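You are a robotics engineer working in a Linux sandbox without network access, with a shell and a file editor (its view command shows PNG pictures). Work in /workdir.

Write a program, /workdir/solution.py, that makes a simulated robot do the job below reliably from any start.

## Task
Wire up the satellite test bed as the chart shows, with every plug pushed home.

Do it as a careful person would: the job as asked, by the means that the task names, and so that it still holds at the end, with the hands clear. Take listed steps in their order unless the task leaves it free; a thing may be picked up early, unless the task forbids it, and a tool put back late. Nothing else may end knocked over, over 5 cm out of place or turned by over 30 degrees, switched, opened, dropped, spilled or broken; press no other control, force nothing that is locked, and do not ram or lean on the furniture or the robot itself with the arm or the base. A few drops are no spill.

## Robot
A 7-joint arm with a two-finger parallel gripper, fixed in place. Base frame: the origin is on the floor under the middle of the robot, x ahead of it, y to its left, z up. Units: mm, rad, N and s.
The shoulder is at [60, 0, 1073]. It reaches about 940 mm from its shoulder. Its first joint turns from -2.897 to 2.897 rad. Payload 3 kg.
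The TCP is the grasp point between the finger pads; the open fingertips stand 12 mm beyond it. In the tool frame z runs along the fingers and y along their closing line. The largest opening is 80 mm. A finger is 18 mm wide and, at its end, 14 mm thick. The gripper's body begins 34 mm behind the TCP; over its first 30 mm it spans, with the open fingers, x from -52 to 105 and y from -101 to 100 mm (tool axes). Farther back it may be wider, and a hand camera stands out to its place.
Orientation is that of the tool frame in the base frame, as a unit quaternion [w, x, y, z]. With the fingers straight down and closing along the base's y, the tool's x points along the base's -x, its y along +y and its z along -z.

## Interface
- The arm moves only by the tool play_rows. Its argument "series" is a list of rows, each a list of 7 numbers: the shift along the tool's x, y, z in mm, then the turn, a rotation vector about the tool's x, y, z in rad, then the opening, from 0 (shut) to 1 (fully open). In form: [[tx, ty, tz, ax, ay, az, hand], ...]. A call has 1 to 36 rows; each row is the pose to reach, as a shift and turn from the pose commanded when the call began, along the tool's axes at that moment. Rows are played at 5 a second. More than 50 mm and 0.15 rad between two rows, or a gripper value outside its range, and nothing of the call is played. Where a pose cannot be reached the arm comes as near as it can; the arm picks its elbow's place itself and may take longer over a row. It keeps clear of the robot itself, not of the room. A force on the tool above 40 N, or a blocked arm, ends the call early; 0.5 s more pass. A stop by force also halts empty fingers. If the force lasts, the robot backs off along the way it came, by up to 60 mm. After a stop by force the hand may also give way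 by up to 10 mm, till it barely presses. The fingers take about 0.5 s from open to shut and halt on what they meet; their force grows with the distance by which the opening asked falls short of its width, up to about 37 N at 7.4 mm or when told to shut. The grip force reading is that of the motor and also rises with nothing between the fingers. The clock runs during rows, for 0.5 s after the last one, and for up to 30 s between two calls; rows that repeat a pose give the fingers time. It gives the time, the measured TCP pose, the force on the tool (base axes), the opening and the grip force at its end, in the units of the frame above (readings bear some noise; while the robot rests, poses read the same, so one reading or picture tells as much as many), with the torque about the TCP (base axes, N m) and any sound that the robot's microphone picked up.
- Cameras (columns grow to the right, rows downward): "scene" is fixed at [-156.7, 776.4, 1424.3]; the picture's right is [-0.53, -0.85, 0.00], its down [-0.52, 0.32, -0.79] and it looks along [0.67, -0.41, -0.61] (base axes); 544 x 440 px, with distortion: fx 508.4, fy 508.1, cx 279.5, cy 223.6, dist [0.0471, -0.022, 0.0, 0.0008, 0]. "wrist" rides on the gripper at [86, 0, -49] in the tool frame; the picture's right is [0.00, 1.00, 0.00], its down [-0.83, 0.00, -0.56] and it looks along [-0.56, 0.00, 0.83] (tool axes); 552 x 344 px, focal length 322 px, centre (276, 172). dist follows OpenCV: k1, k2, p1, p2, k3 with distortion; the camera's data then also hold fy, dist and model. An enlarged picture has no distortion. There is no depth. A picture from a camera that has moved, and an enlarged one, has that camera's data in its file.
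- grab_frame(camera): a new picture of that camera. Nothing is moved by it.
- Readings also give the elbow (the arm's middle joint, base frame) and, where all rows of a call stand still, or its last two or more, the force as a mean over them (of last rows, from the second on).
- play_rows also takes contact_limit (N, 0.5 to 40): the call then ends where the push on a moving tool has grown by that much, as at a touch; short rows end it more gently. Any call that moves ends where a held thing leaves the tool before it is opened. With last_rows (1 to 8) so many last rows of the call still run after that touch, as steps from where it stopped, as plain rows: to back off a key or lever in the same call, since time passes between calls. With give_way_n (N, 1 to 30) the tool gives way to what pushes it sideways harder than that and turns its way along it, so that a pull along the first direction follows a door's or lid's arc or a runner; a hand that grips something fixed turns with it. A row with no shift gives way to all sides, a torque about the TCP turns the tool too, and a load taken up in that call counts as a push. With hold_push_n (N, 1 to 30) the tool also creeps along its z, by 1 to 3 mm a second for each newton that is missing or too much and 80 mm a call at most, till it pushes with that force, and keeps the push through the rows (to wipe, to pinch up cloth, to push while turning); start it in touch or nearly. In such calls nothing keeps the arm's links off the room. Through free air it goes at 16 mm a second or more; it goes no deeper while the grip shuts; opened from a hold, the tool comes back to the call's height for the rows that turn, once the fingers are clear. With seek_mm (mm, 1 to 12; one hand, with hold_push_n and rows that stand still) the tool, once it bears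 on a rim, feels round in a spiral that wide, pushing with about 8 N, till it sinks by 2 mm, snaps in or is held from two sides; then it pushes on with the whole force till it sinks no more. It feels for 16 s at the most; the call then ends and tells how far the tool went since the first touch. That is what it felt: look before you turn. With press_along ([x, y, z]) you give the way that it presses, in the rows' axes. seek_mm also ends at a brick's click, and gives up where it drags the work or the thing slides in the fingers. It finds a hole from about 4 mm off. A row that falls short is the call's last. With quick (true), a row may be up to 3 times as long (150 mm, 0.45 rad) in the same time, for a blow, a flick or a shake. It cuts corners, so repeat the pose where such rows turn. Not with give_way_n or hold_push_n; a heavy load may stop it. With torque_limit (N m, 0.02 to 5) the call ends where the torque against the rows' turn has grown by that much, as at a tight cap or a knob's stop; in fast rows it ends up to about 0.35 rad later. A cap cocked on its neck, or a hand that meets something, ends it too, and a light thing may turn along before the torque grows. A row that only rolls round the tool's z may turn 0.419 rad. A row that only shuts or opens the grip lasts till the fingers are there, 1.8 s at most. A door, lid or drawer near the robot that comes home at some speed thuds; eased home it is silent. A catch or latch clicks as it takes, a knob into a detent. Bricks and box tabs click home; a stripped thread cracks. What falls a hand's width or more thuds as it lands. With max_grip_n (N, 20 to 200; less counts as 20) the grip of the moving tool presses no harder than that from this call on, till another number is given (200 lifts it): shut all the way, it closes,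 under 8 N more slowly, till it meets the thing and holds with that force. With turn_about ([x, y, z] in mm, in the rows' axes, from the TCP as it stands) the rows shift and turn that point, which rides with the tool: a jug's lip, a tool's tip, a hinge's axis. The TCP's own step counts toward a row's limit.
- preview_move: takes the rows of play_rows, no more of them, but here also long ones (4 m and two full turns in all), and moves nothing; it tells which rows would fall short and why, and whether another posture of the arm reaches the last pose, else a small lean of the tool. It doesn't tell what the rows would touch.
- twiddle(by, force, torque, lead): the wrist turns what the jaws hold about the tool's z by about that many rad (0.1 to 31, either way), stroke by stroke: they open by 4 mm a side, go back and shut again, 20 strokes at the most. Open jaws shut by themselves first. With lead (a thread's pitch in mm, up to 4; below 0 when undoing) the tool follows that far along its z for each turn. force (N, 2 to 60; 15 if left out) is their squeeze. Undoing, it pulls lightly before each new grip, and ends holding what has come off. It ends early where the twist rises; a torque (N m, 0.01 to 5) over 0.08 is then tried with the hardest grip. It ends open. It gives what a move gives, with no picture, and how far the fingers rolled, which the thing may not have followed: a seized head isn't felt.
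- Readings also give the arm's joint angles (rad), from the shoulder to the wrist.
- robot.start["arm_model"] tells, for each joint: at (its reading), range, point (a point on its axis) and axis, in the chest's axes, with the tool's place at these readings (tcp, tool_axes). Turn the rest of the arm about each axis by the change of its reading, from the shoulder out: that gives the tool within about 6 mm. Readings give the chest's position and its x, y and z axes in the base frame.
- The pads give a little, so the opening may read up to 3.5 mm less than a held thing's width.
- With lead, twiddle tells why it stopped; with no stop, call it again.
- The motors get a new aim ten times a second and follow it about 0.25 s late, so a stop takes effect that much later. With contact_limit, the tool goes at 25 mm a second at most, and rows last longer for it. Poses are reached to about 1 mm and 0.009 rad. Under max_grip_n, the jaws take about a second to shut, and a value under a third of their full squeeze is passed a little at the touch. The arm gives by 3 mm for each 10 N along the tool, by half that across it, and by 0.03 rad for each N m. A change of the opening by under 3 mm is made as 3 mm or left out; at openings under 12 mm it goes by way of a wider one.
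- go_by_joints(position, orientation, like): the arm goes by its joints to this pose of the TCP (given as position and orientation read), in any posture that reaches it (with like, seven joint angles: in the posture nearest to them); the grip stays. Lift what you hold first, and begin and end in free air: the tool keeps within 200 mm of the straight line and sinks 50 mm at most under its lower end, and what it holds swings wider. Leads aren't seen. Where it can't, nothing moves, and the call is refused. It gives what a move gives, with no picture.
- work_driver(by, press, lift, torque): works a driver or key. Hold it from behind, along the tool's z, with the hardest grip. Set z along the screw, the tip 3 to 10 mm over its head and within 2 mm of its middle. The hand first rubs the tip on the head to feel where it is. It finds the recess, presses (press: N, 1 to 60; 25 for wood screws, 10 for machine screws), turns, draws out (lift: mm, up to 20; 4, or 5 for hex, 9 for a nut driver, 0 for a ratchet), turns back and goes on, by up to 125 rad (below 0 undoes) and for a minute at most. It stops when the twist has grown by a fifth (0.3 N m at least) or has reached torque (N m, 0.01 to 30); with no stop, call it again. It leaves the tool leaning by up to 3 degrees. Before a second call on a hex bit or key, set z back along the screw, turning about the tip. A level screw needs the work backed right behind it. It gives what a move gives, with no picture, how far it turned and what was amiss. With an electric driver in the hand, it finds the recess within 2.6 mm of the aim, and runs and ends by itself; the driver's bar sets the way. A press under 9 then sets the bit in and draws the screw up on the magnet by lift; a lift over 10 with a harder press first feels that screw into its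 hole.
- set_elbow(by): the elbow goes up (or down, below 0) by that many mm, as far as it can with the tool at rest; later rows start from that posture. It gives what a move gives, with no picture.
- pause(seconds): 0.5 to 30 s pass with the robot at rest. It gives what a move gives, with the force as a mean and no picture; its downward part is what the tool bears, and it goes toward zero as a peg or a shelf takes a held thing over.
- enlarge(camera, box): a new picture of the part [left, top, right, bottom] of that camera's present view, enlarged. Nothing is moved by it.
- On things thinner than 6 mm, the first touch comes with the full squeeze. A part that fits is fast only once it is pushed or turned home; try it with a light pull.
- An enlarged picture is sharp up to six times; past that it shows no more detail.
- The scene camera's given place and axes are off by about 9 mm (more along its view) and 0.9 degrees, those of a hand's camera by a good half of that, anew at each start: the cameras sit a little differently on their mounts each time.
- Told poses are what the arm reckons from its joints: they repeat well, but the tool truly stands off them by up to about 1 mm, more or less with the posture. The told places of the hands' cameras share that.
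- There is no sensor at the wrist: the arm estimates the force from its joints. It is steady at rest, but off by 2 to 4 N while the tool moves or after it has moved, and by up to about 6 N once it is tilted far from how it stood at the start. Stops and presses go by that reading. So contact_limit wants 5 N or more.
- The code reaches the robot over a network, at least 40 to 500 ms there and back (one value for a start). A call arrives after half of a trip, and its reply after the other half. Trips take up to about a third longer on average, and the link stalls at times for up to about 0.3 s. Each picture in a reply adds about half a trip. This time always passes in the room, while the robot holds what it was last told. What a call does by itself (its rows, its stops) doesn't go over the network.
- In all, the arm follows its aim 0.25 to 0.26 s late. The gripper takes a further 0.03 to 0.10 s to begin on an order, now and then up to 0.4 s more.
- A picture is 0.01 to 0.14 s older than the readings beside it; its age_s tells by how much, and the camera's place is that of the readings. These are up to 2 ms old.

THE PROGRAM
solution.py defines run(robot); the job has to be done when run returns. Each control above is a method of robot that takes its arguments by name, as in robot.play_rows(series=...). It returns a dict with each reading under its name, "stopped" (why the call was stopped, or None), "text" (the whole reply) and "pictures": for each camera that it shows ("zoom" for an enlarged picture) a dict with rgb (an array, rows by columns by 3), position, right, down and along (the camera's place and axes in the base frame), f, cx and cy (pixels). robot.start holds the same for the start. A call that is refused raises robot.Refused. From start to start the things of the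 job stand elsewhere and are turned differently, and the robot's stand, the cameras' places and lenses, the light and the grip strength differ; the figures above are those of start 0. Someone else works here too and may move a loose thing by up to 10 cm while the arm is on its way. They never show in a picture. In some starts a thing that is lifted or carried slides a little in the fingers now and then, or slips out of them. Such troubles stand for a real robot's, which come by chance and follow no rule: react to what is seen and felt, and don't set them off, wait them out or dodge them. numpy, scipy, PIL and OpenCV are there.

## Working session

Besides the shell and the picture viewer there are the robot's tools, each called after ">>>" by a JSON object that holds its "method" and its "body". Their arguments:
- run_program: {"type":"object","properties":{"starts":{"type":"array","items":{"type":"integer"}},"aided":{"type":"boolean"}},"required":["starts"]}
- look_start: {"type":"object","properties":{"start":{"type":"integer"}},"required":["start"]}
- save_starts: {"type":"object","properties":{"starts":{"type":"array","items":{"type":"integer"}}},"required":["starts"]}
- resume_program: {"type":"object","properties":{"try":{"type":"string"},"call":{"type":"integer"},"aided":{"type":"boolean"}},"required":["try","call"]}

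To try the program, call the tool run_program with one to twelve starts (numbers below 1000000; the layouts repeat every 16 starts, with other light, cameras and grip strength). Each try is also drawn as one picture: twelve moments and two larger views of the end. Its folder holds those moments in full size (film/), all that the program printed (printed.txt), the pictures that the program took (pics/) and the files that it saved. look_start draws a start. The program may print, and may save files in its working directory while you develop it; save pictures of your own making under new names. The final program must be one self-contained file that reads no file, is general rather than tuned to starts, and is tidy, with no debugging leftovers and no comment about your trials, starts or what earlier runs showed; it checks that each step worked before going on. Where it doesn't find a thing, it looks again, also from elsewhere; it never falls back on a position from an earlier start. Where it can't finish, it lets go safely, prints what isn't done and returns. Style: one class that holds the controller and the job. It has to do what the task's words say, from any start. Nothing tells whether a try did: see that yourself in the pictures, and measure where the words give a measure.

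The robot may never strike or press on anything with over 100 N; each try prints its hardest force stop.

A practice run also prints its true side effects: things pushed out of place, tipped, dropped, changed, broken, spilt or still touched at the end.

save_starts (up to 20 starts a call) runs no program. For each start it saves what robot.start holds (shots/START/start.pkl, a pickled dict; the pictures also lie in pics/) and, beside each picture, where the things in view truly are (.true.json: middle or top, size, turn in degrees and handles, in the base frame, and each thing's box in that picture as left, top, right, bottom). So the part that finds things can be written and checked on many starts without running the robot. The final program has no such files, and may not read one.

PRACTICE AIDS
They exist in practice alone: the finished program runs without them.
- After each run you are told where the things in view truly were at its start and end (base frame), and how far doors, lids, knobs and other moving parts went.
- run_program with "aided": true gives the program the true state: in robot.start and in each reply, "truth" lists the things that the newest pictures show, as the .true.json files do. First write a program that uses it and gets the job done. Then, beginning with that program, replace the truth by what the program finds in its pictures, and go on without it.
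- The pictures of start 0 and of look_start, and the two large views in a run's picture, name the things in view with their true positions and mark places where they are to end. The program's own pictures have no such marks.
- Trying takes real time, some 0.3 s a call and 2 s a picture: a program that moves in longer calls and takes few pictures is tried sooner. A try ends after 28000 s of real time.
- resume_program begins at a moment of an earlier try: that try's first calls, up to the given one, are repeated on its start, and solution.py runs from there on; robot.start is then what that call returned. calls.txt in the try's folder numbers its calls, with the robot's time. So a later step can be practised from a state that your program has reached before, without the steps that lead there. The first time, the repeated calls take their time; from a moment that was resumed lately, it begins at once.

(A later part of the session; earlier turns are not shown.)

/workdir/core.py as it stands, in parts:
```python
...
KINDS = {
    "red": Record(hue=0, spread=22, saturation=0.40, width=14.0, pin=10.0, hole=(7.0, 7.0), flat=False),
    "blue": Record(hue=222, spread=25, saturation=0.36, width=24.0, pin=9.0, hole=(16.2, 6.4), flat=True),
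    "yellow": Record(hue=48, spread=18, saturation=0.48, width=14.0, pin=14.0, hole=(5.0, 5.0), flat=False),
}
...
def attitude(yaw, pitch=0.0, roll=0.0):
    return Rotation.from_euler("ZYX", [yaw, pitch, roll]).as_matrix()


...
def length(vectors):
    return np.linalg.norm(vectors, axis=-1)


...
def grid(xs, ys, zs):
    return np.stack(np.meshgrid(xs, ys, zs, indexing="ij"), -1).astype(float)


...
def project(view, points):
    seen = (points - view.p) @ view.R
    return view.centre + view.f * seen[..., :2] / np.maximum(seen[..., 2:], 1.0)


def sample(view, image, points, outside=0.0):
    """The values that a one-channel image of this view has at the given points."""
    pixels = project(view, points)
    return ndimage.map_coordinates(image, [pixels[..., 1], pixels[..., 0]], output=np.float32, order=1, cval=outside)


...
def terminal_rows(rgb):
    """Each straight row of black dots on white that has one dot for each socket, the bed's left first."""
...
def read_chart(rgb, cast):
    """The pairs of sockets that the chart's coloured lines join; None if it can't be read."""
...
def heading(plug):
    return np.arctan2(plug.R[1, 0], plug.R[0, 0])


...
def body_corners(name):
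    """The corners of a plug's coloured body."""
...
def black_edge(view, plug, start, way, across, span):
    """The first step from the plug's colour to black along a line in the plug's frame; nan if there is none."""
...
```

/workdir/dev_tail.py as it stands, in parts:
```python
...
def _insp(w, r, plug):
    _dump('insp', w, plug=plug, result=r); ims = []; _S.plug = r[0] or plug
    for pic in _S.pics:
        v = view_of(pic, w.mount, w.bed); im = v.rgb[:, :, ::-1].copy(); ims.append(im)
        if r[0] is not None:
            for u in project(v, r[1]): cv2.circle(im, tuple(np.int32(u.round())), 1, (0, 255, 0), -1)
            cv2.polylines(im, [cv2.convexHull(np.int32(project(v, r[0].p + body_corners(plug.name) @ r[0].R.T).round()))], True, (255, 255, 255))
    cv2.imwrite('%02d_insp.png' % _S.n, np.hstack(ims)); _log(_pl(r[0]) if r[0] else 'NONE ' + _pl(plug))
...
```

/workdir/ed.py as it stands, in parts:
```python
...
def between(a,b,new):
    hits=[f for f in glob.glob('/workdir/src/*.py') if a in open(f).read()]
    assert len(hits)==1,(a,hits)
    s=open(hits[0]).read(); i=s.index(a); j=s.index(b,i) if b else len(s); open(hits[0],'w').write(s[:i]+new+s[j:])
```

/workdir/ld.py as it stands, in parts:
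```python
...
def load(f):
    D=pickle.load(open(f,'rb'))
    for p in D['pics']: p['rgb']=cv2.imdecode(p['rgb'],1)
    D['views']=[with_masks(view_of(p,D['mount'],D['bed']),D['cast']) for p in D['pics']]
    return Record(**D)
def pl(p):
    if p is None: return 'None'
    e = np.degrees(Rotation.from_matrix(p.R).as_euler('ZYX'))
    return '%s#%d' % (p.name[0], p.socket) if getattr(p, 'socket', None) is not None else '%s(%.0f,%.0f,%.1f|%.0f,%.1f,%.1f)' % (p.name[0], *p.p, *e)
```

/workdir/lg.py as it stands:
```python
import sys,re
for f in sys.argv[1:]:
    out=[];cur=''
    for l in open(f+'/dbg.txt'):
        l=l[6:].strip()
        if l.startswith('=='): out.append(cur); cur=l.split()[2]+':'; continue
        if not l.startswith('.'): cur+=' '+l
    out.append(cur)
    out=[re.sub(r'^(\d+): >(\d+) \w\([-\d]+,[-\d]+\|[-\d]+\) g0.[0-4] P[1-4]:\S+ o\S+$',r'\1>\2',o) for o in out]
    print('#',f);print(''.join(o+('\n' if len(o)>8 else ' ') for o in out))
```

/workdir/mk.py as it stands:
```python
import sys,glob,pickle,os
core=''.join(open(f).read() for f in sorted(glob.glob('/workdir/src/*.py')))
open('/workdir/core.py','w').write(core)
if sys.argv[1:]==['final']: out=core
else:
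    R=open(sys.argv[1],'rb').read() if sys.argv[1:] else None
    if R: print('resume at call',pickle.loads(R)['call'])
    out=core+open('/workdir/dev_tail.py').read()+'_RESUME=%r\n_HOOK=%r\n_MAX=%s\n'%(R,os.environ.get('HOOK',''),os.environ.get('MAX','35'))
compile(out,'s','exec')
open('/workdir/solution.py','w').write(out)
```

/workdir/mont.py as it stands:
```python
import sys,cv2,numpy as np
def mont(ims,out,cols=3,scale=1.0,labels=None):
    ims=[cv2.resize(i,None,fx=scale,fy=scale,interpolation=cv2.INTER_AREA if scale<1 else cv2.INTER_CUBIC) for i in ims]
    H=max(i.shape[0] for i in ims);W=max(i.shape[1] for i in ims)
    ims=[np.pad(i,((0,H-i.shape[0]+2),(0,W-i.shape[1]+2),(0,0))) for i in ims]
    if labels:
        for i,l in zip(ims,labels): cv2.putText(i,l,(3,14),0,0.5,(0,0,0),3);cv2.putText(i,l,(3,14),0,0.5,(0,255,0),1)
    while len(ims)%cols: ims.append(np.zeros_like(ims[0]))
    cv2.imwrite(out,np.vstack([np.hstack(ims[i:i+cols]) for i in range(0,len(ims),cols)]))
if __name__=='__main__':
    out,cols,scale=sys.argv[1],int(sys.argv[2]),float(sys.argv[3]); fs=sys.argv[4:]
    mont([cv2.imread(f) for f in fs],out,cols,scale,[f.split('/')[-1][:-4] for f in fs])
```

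View /workdir/v/a.png

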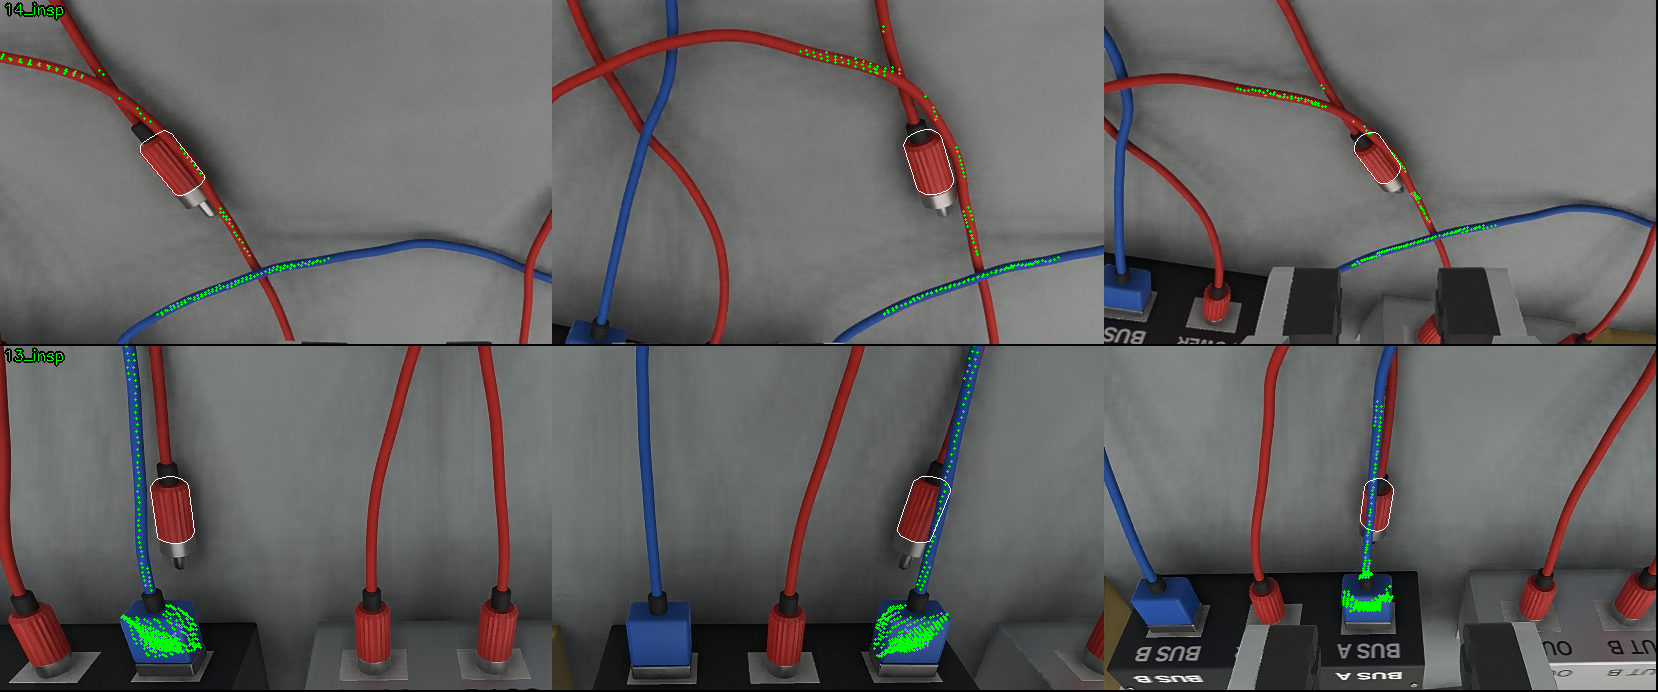

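View /workdir/v/b.png

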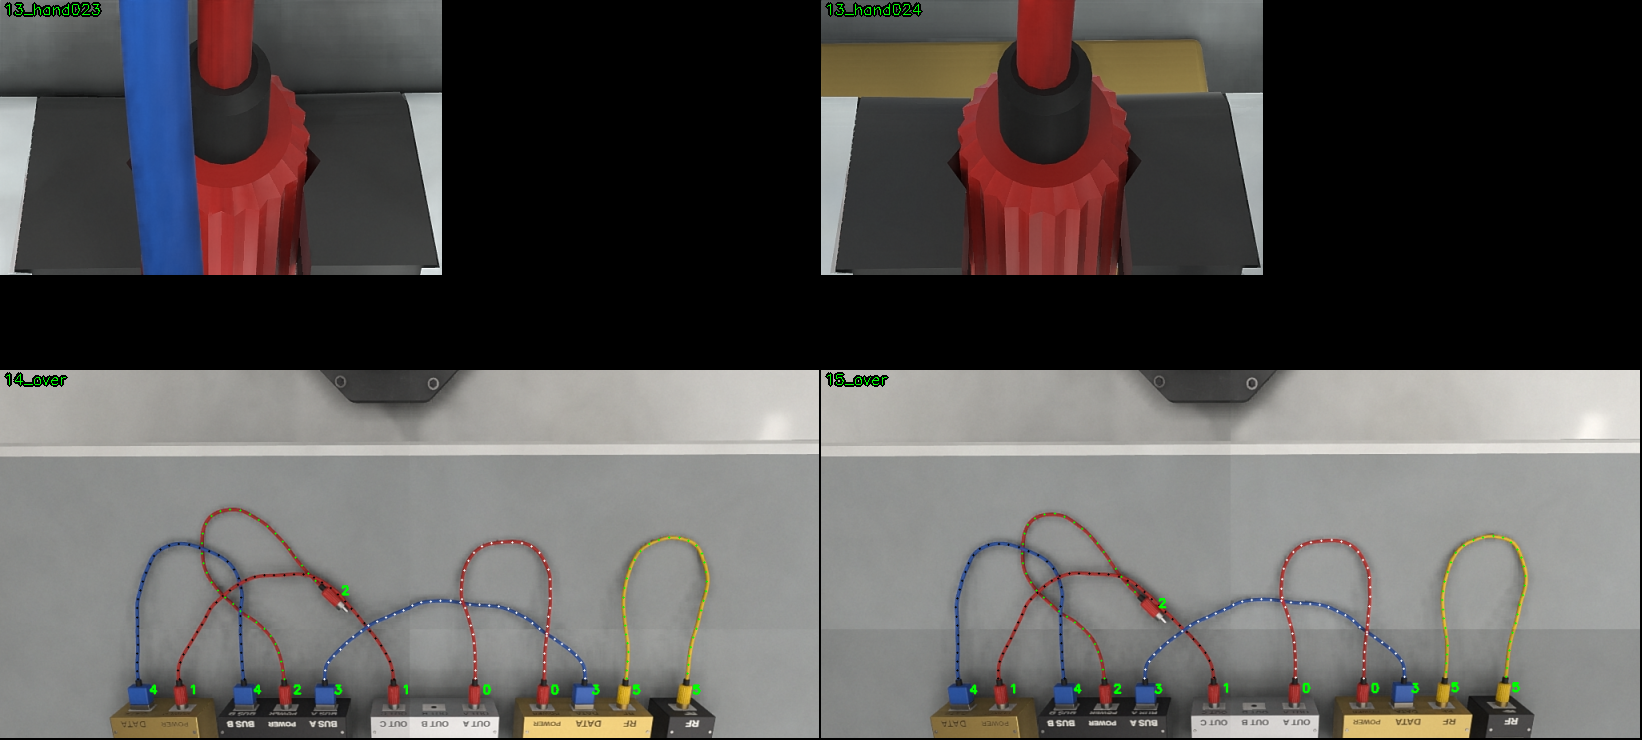

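```bash
cd /workdir && d=runs/018_start26; sed -n 476,490p $d/calls.txt | cut -c1-400; ls $d | grep -v -E "^[0-9]"; cat ed.py; cat ld.py
```

```text
476 844.4 s play_rows
477 844.5 s enlarge
478 847.8 s play_rows
479 849.0 s play_rows
480 849.8 s play_rows
481 850.8 s play_rows
482 851.8 s play_rows
483 852.8 s play_rows
484 853.8 s play_rows
485 855.4 s play_rows
486 856.5 s play_rows
487 858.1 s play_rows
488 865.9 s play_rows
489 867.1 s play_rows
490 871.1 s play_rows
calls.txt
chart19.png
chart24.png
dbg.txt
film
film.png
pics
printed.txt
solution.py
import glob
def rep(a,b,n=1):
    hits=[f for f in glob.glob('/workdir/src/*.py') if a in open(f).read()]
    assert len(hits)==1,(a,hits)
    s=open(hits[0]).read(); assert s.count(a)==n,(a,s.count(a)); open(hits[0],'w').write(s.replace(a,b))
def between(a,b,new):
    hits=[f for f in glob.glob('/workdir/src/*.py') if a in open(f).read()]
    assert len(hits)==1,(a,hits)
    s=open(hits[0]).read(); i=s.index(a); j=s.index(b,i) if b else len(s); open(hits[0],'w').write(s[:i]+new+s[j:])
import pickle, cv2, numpy as np, sys
sys.path.insert(0,'/workdir')
from core import *
np.set_printoptions(precision=1, suppress=True, linewidth=200, legacy='1.25')
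def load(f):
    D=pickle.load(open(f,'rb'))
    for p in D['pics']: p['rgb']=cv2.imdecode(p['rgb'],1)
    D['views']=[with_masks(view_of(p,D['mount'],D['bed']),D['cast']) for p in D['pics']]
    return Record(**D)
def pl(p):
    if p is None: return 'None'
    e = np.degrees(Rotation.from_matrix(p.R).as_euler('ZYX'))
    return '%s#%d' % (p.name[0], p.socket) if getattr(p, 'socket', None) is not None else '%s(%.0f,%.0f,%.1f|%.0f,%.1f,%.1f)' % (p.name[0], *p.p, *e)
```

```bash
cd /workdir && cat > solution.py <<'E'
import numpy as np
def show(t,o): print(t,o['position'],o['ft_force'],o['finger_gap'],o['gripper_force'],str(o['stopped'])[:80], o['time'])
def run(robot):
    show('start',robot.start); g=robot.start['finger_gap']
    show('20',robot.play_rows(series=[[0,0,0,0,0,0,0]]*4,max_grip_n=20))
    show('rest',robot.pause(seconds=1))
    show('open',robot.play_rows(series=[[0,0,0,0,0,0,g/80]]*3,max_grip_n=200))
    show('15',robot.play_rows(series=[[0,0,0,0,0,0,15/80]]*4))
    show('0',robot.play_rows(series=[[0,0,0,0,0,0,0]]*4))
E
```

```text
(no output)
```

>>> {"method": "resume_program", "body": {"try": "018_start26", "call": 484}}

```text
start 26: the program ran to its end; ended at 866 s after 5 calls; force stops 1, the hardest at 44 N; side effects: bed red3 lead a is still touched; picture: runs/019_start26/film.png
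truly, at the start (base frame, mm): yellow coax lead middle [116.0, 497.0, 744.0]; yellow coax plug middle [181.0, 602.0, 747.0], turned -46.0 degrees; yellow coax plug middle [223.0, 559.0, 747.0], turned -47.0 degrees; red power lead middle [111.0, 600.0, 743.0]; red power plug middle [131.0, 719.0, 747.0], turned -23.0 degrees; red power plug middle [186.0, 695.0, 747.0], turned -23.0 degrees; red power lead middle [328.0, 380.0, 743.0]; red power plug middle [423.0, 461.0, 747.0], turned -70.0 degrees; red power plug middle [443.0, 405.0, 747.0], turned -70.0 degrees; red power lead middle [392.0, 161.0, 743.0]; red power plug middle [414.0, 280.0, 747.0], turned -25.0 degrees; red power plug middle [468.0, 255.0, 747.0], turned -25.0 degrees; blue data lead middle [213.0, 419.0, 743.0]; blue data plug middle [307.0, 494.0, 747.0], turned -66.0 degrees; blue data plug middle [332.0, 439.0, 747.0], turned -66.0 degrees; blue data lead middle [547.0, 146.0, 743.0]
truly, at the end (base frame, mm): yellow coax lead middle [126.0, 630.0, 754.0]; yellow coax plug middle [186.0, 737.0, 770.0], turned -45.0 degrees; yellow coax plug middle [239.0, 684.0, 770.0], turned -45.0 degrees; red power lead middle [259.0, 497.0, 754.0]; red power plug middle [308.0, 612.0, 770.0], turned -45.0 degrees; red power plug middle [368.0, 552.0, 770.0], turned -45.0 degrees; red power lead middle [464.0, 314.0, 759.0]; red power plug middle [439.0, 481.0, 770.0], turned -45.0 degrees; red power plug middle [626.0, 294.0, 770.0], turned -45.0 degrees; red power lead middle [454.0, 258.0, 748.0]; red power plug middle [407.0, 349.0, 747.0], turned -4.0 degrees; blue data lead middle [327.0, 475.0, 755.0]; blue data plug middle [272.0, 647.0, 770.0], turned -44.0 degrees; blue data plug middle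 [499.0, 421.0, 770.0], turned -45.0 degrees; blue data lead middle [532.0, 225.0, 755.0]; blue data plug middle [661.0, 258.0, 770.0], turned -45.0 degrees
start [406.4, 340.2, 758.2] [-1.5, -0.6, -1.7] 21.6 0.0 None 853.8
20 [406.3, 340.1, 759.3] [1.7, 0.9, -1.9] 16.5 17.6 None 860.0
rest [406.4, 340.1, 759.2] [1.4, 0.0, -1.8] 16.5 17.6 None 861.6
open [406.2, 340.1, 759.2] [0.8, 0.5, -1.6] 21.6 0.1 None 863.0
15 [405.8, 340.4, 760.6] [-1.2, -0.5, 3.5] 16.5 7.4 None 864.6
0 [406.2, 340.8, 767.3] [0.6, -0.2, 1.8] 8.1 0.0 stopped in row 1: the force on the tool passed its limit at 44 N (the readings a 865.6
```

```bash
cd /workdir && for d in runs/00[5-9]_* runs/010_* runs/011_* runs/014_* runs/016_* runs/018_*; do python lg.py $d 2>/dev/null | grep -A1 -E "FAILED gap_fits|FAILED carry" | grep -v TOPPLE | sed "s|^|$(basename $d) |" | cut -c1-250; done | head -40; ls runs | tr '\n' ' '
```

```text
009_start3 20: views 1 doubt [3, 4, 3, 4, 4, 6] minscore 1.49 connect y(-32,238,7.0|-8,0.0,0.0) -> 0 inspect y(-31,236,7.1|-7,0.0,0.0) 192 grip ('cost 6.6', 'MAKESHIFT', 'along=-8 floor=1.2 opening=58 entry=-22') 1.3s ! move to [-39.7 238.7  45. ] at
009_start3 21: views 1 doubt [4, 4, 3, 4, 4, 22] minscore 1.19 connect y(-36,264,7.0|-135,0.0,0.0) -> 0 inspect y(-30,258,6.4|15,0.0,0.0) 166 grip ('cost 6.2', 'MAKESHIFT', 'along=-3 floor=1.2 opening=55.7 entry=-46 tilt=0.35') 0.9s ! put_down [-112.
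014_start17 13: >4 r(-125,294|82) g0.0 ! in carry to [-70 78 70] at [-79 125 70] guard FAILED carry (12.7) ! in carry to [-82 101 70] at [-79 120 70] guard FAILED carry (12.7) PUT_DOWN
014_start17 14: >4 r(-69,143,10.7|3,12,-0) g6.3TOW[-38 -32][-97 -75 2]e0
016_start29 6: >0 y(-89,280,8.0|-16,3,0) g0.0 B [-15.5 -0.1 3.8] ! in take to [-116 287 17] at [-92 279 15] guard ! in carry to [-92 279 70] at [-89 276 54] guard FAILED carry (13.0) ! in carry to [-89 276 70] at [-87 275 56] guard FAILED carry (13.0
016_start29 7>9 8>11 9>8 10>2 11>6 12>10 13: >5 NONE r(-146,-92|60)
016_start29 --
016_start29 16: >0 y(-90,279,8.3|-12,5,0) g1.3[7 -0 6]e0 ! in carry to [-70 336 70] at [-71 331 67] guard FAILED carry (13.0) ! in withdraw to [-77 334 210] at [-75 332 84] guard PUT_DOWN
016_start29 17: >0 y(-60,336,11.3|-30,14,-0) g2.8[3 1 5]e15 B None B None P5[-5.6 -0.1 -0.9]:5.8 o0.9 PRESS_HOME -0.6
018_start26 14: >5 r(-138,-98|44) g4.1[1 -1 11]e-9 ! in close_on to False at [-135 -101 26] stopped in row 1: the force on the tool passed its limit at 79 N (the readings are from after the stop); the c FAILED gap_fits (14.1) ! in take to [-152 -117 
018_start26 15: UNWIND >5 NONE r(-122,-100|45) g4.7TOW[-87 -67][-97 12 6]e0
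018_start32  1>6 2>10 3>1 4: >7 b(-71,32|16) g0.0 ! in carry to [-71 32 45] at [-71 31 45] stopped in row 7: the held thing left the tool; the commanded pose is now the measured one FAILED carry (0.0) PUT_DOWN
018_start32 5>2 6: >7 b(-67,44|-26) g1.4[0 0 6]e0 P3:0.1 o-0.1
018_start32 7>4 8>3 9: >5 r(-145,-164|-31) g1.5[3 0 6]e25 ! in carry to [-70 28 70] at [-70 21 70] guard FAILED carry (13.3) ! in put_down to [-78 20 14] at [-75 19 22] guard PUT_DOWN
018_start32 10>8 11: >9 b(-52,-345|-12) g0.0 B [-13.0 -0.2 2.1] FAILED holds_well (23.4) FAILED insert (23.4) ! in put_down to [-82 -220 14] at [-82 -220 18] guard PUT_DOWN
018_start39 12: >0 y(-60,147|-65) g0.9[5 -1 10]e0 B None ! in carry to [-70 338 70] at [-67 202 68] guard FAILED carry (12.6) ! in put_down to [-126 205 17] at [-126 206 57] guard PUT_DOWN
018_start39 13: >3 r(-96,349|71) g0.5 P3:-0.1 o0.2
018_start45 7>8 8>9 9>6 10>11 11>10 12: >5 r(-139,-76|62) g0.0 B [-11.0 -0.2 5.3] ! in take to [-151 -97 16] at [-143 -85 16] guard ! in carry to [-70 28 70] at [-108 -37 71] guard FAILED carry (12.7) ! in carry to [-166 -25 70] at [-123 -41 71] guar
018_start45 13: >5 r(-124,-53|36) g0.3 B [-9.4 0.0 2.8] ! in carry to [-70 28 70] at [-100 -24 71] guard FAILED carry (12.6) ! in carry to [-170 -12 70] at [-118 -27 70] guard FAILED carry (12.6) PUT_DOWN
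018_start45 14: >5 r(-82,-40,8.3|43,6,0) g3.0[-4 -1 8]e-31 FAILED close_on (18.7)
002_start1 003_start0 004_start0 004_start2 004_start5 004_start9 005_start1 005_start10 005_start12 005_start13 005_start15 005_start3 005_start4 005_start6 005_start7 005_start8 006_start0 007_start0 008_start0 008_start10 008_start12 008_start3 009_start3 010_start10 010_start12 011_start16 011_start21 011_start23 011_start31 012_start31 013_start21 014_start17 014_start18 014_start20 014_start22 014_start37 014_start47 015_start20 016_start19 016_start24 016_start25 016_start27 016_start29 016_start30 017_start19 018_start26 018_start28 018_start32 018_start33 018_start36 018_start39 018_start45 018_start53 019_start26 
```

```bash
cd /workdir && cat > t11.py <<'E'
from ld import *
import glob
for d in sorted(glob.glob('runs/018_*')):
    D=pickle.load(open(d+'/01_state.pkl','rb'))
    for f in sorted(glob.glob(d+'/chart*.png')):
        rgb=cv2.imread(f)[:,:,::-1]
        print(f,len(list(terminal_rows(rgb))),read_chart(rgb,D['cast']))
E
python t11.py
```

```text
runs/018_start26/chart19.png 1 [(3, 4), (5, 8), (6, 10), (2, 7), (9, 11), (0, 1)]
runs/018_start26/chart24.png 1 [(3, 4), (5, 8), (6, 10), (2, 7), (9, 11), (0, 1)]
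runs/018_start28/chart19.png 1 [(3, 4), (5, 8), (6, 10), (2, 7), (9, 11), (0, 1)]
runs/018_start28/chart24.png 1 [(3, 4), (5, 8), (6, 10), (2, 7), (9, 11), (0, 1)]
runs/018_start32/chart19.png 1 [(3, 4), (5, 8), (6, 10), (2, 7), (9, 11), (0, 1)]
runs/018_start32/chart24.png 1 [(3, 4), (5, 8), (6, 10), (2, 7), (9, 11), (0, 1)]
runs/018_start33/chart23.png 1 [(3, 4), (5, 8), (6, 10), (2, 7), (9, 11), (0, 1)]
runs/018_start33/chart28.png 1 [(3, 4), (5, 8), (6, 10), (2, 7), (9, 11), (0, 1)]
runs/018_start36/chart19.png 1 [(3, 4), (5, 8), (6, 10), (2, 7), (9, 11), (0, 1)]
runs/018_start36/chart24.png 1 [(3, 4), (5, 8), (6, 10), (2, 7), (9, 11), (0, 1)]
runs/018_start39/chart23.png 1 [(3, 4), (5, 8), (6, 10), (2, 7), (9, 11), (0, 1)]
runs/018_start39/chart28.png 1 [(3, 4), (5, 8), (6, 10), (2, 7), (9, 11), (0, 1)]
runs/018_start45/chart23.png 1 [(3, 4), (5, 8), (6, 10), (2, 7), (9, 11), (0, 1)]
runs/018_start45/chart28.png 1 [(3, 4), (5, 8), (6, 10), (2, 7), (9, 11), (0, 1)]
runs/018_start53/chart23.png 1 [(3, 4), (5, 8), (6, 10), (2, 7), (9, 11), (0, 1)]
runs/018_start53/chart28.png 1 [(3, 4), (5, 8), (6, 10), (2, 7), (9, 11), (0, 1)]
```

```bash
cd /workdir && head -8 runs/018_start33/dbg.txt | cut -c1-200; d=runs/018_start45; e=runs/016_start29; python mont.py v/a.png 1 0.9 $d/12_insp.png $d/13_insp.png $e/06_insp.png $e/16_insp.png; python mont.py v/b.png 4 0.8 $d/12_hand*.png $d/13_hand*.png $e/06_hand*.png $e/16_hand*.png
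```

```text
   30 . bed [538.2 543.6 741.1   0.8] [-1.1  1.3  1.9  2.6  4.4 -5.1] [ 93.4 101.2 105.4]
   37 . links {3: 4, 5: 8, 6: 10, 2: 7, 9: 11, 0: 1, 4: 3, 8: 5, 10: 6, 7: 2, 11: 9, 1: 0} calls 28
   37 CHARTCALLS 28
   37 == cycle 1 call 28 real 27
   41 . joints [1.3 0.1 -0.5 1.3 0.1 2.0 0.0]
   41 >6
   56 r(-61,-66|15)
   56 g0.0
```

View /workdir/v/a.png

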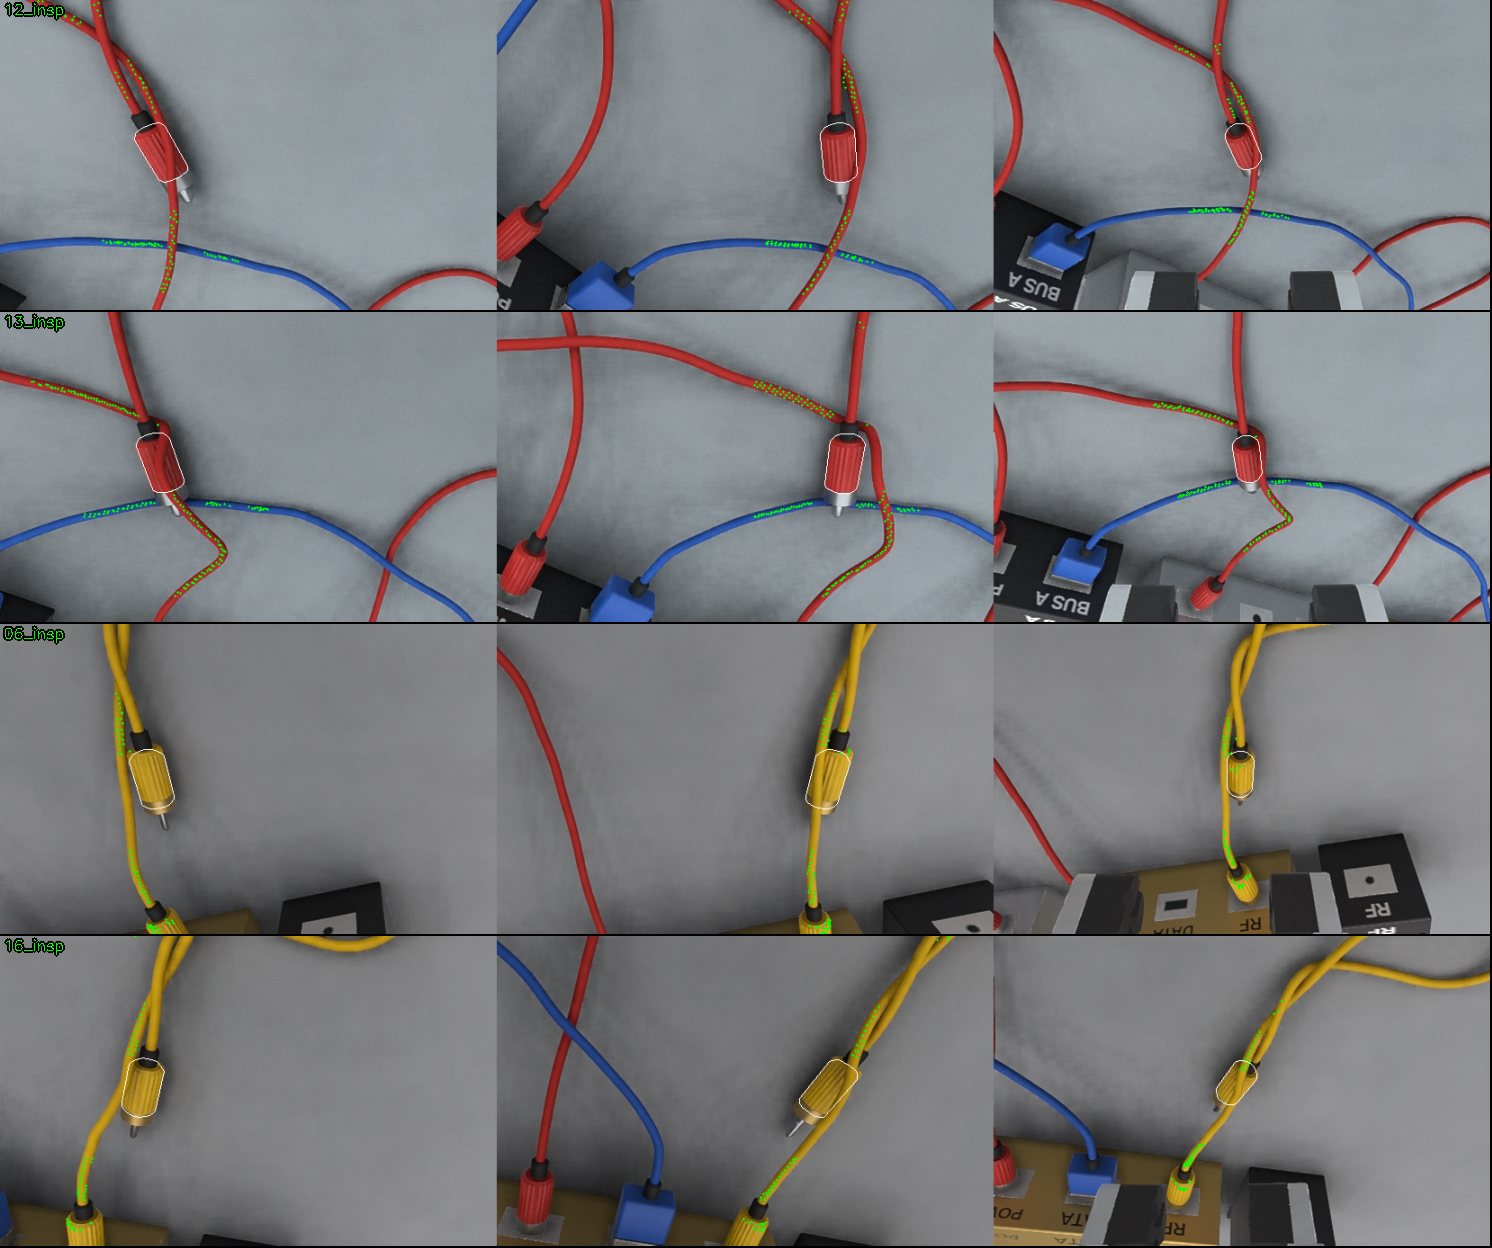

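View /workdir/v/b.png

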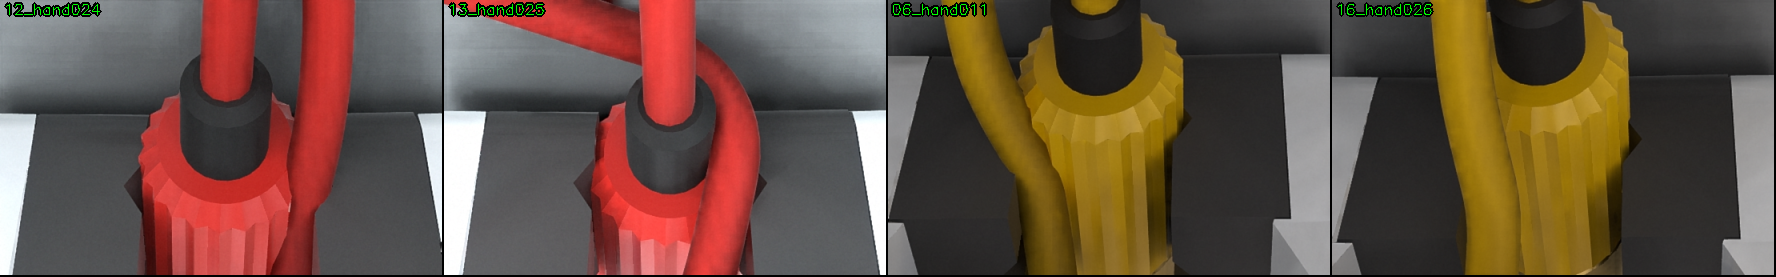

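```bash
cd /workdir && cp -r src src_018 && cp core.py core018.py && python - <<'E'
from ed import *
between('def cable_points(views, plug):','def black_edge(','''def silhouette(view, plug):
    """A mask of where a view shows a plug's body and collar, with a margin."""
    corners = body_corners(plug.name)
    corners += np.sign(corners) * [5, 1.5, 1.5] + 3 * X
    hull = cv2.convexHull(np.int32(project(view, plug.p + corners @ plug.R.T).round()))
    return cv2.fillConvexPoly(np.zeros(view.rgb.shape[:2], np.float32), hull, 1.0)


def cable_points(views, plug):
    """Points on the cables round a plug, but for the stretch that leaves its own boot."""
    local = grid(np.arange(-64, 65, 2), np.arange(-40, 41, 2), np.arange(-4, 56, 1.5))
    space = plug.p * [1, 1, 0] + local @ attitude(heading(plug)).T
    x, y, z = np.moveaxis((space - plug.p) @ plug.R, -1, 0)
    own = np.all([sample(view, silhouette(view, plug), space) > 0 for view in views], axis=0)
    own |= (x < 0) & (abs(y) < 5) & (z < 5)
    found = []
    for name in KINDS:
        ridge = np.ones(space.shape[:3])
        for view in views:
            blurred = cv2.GaussianBlur(view.masks[name], (0, 0), 1.3 * view.f / length(plug.p - view.p))
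            seen = sample(view, blurred, space, outside=0.7)
            ridge *= seen * (seen > 0.5)
        ridge[own & (name == plug.name)] = 0
        found.append(space[(ridge > 0.5) & (ridge == ndimage.maximum_filter1d(ridge, 7, axis=2))])
    return np.vstack(found)


''')
E
python mk.py; cat > t12.py <<'E'
from ld import *
import glob, core018, re, subprocess
from multiprocessing import Pool
def one(f):
    D=load(f); ex,old=D.result
    if ex is None or ex.socket is not None: return None
    new=cable_points(D.views,ex)
    def n(c):
        x,y,z=((c-ex.p)@attitude(heading(ex))).T
        return int(np.sum((abs(x)<10.5)&(abs(y)<KINDS[ex.name].width/2+18.5)))
    return f,pl(ex),n(old),n(new),len(old),len(new)
if __name__=='__main__':
    cv2.setNumThreads(1)
    fs=sorted(sum([glob.glob(p+'/*_insp.pkl') for p in sys.argv[1:]],[]))
    R=[r for r in Pool(2).map(one,fs) if r]
    print(len(R))
    for r in R:
        if r[2]!=r[3]: print(*r)
E
time python t12.py "runs/016_*" "runs/018_*" "runs/014_*"
```

```text
313
runs/014_start17/14_insp.pkl r(-69,143,10.7|3,12.0,-0.0) 13 23 287 305
runs/014_start17/19_insp.pkl r(-134,118,7.4|80,-2.5,0.0) 22 4 301 291
runs/014_start18/11_insp.pkl r(-109,187,6.9|-11,0.0,0.0) 48 56 124 147
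runs/014_start47/07_insp.pkl y(-116,76,6.6|52,0.0,0.0) 41 65 249 295
runs/016_start19/11_insp.pkl y(-49,243,6.7|-22,0.0,0.0) 14 16 227 240
runs/016_start24/10_insp.pkl r(-112,-269,7.1|-29,0.0,0.0) 96 131 859 911
runs/016_start29/06_insp.pkl y(-89,280,8.0|-16,3.2,0.0) 0 32 60 114
runs/016_start29/15_insp.pkl r(-200,-133,7.3|67,0.0,0.0) 4 5 51 53
runs/016_start29/16_insp.pkl y(-90,279,8.3|-12,5.0,0.0) 0 23 53 99
runs/016_start30/13_insp.pkl y(-85,262,7.0|4,0.0,0.0) 33 61 156 195
runs/018_start26/14_insp.pkl r(-138,-98,6.3|44,0.0,0.0) 8 27 152 193
runs/018_start32/09_insp.pkl r(-145,-164,6.8|-31,0.0,0.0) 35 48 206 238
runs/018_start33/15_insp.pkl b(-146,-303,18.5|-86,-11.6,3.4) 14 18 127 145
runs/018_start36/14_insp.pkl b(-176,-231,15.7|-122,-16.3,57.0) 20 29 200 217
runs/018_start36/15_insp.pkl b(-155,-256,12.3|-101,0.3,88.9) 18 5 246 262
runs/018_start36/16_insp.pkl b(-183,-251,12.1|-115,-0.2,88.2) 21 39 192 232
runs/018_start36/17_insp.pkl b(-139,-265,12.3|-93,2.1,91.0) 7 4 162 177
runs/018_start36/18_insp.pkl b(-185,-259,12.2|-115,-0.1,88.5) 34 67 191 245
runs/018_start36/20_insp.pkl b(-184,-259,12.7|-116,-0.9,88.7) 20 33 162 189
runs/018_start36/21_insp.pkl b(-140,-269,12.5|-95,0.7,88.1) 15 3 164 159
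runs/018_start36/22_insp.pkl b(-98,-278,14.4|-76,6.4,89.8) 17 13 130 130
runs/018_start36/23_insp.pkl b(-98,-279,13.8|-76,5.9,90.6) 27 13 110 96
runs/018_start36/24_insp.pkl b(-82,-277,13.3|-70,3.4,89.3) 25 15 158 155
runs/018_start36/25_insp.pkl b(-122,-297,12.4|-86,0.2,89.5) 3 0 96 94
runs/018_start36/26_insp.pkl b(-162,-293,12.1|-101,-0.5,89.2) 39 28 115 135
runs/018_start36/27_insp.pkl b(-107,-290,12.2|-79,-1.1,88.8) 21 4 150 133
runs/018_start36/28_insp.pkl b(-73,-279,14.0|-64,3.0,94.8) 13 10 121 121
runs/018_start36/29_insp.pkl b(-113,-307,13.5|-82,3.9,88.7) 16 0 108 93
runs/018_start36/30_insp.pkl b(-90,-306,14.4|-72,8.6,89.8) 89 75 196 194
runs/018_start36/31_insp.pkl b(-58,-293,12.8|-35,2.4,90.1) 25 17 317 308
runs/018_start36/32_insp.pkl b(-65,-295,12.4|-44,1.3,88.7) 22 18 259 260
runs/018_start36/33_insp.pkl b(-81,-302,13.7|-64,3.9,89.3) 4 0 173 179
runs/018_start36/34_insp.pkl b(-52,-284,11.7|-30,0.5,91.1) 21 14 485 478
runs/018_start36/35_insp.pkl b(-52,-284,12.1|-33,-0.9,87.1) 18 15 518 513
runs/018_start45/12_insp.pkl r(-139,-76,6.5|62,0.0,0.0) 0 20 112 142
runs/018_start45/13_insp.pkl r(-124,-53,7.3|36,0.0,0.0) 3 23 150 180
runs/018_start45/15_insp.pkl r(-57,-18,8.2|47,5.4,-0.0) 15 48 229 271
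runs/018_start45/16_insp.pkl r(-72,-32,8.1|42,5.0,0.0) 40 59 284 311
real	0m26.813s
user	0m49.431s
sys	0m3.107s
```

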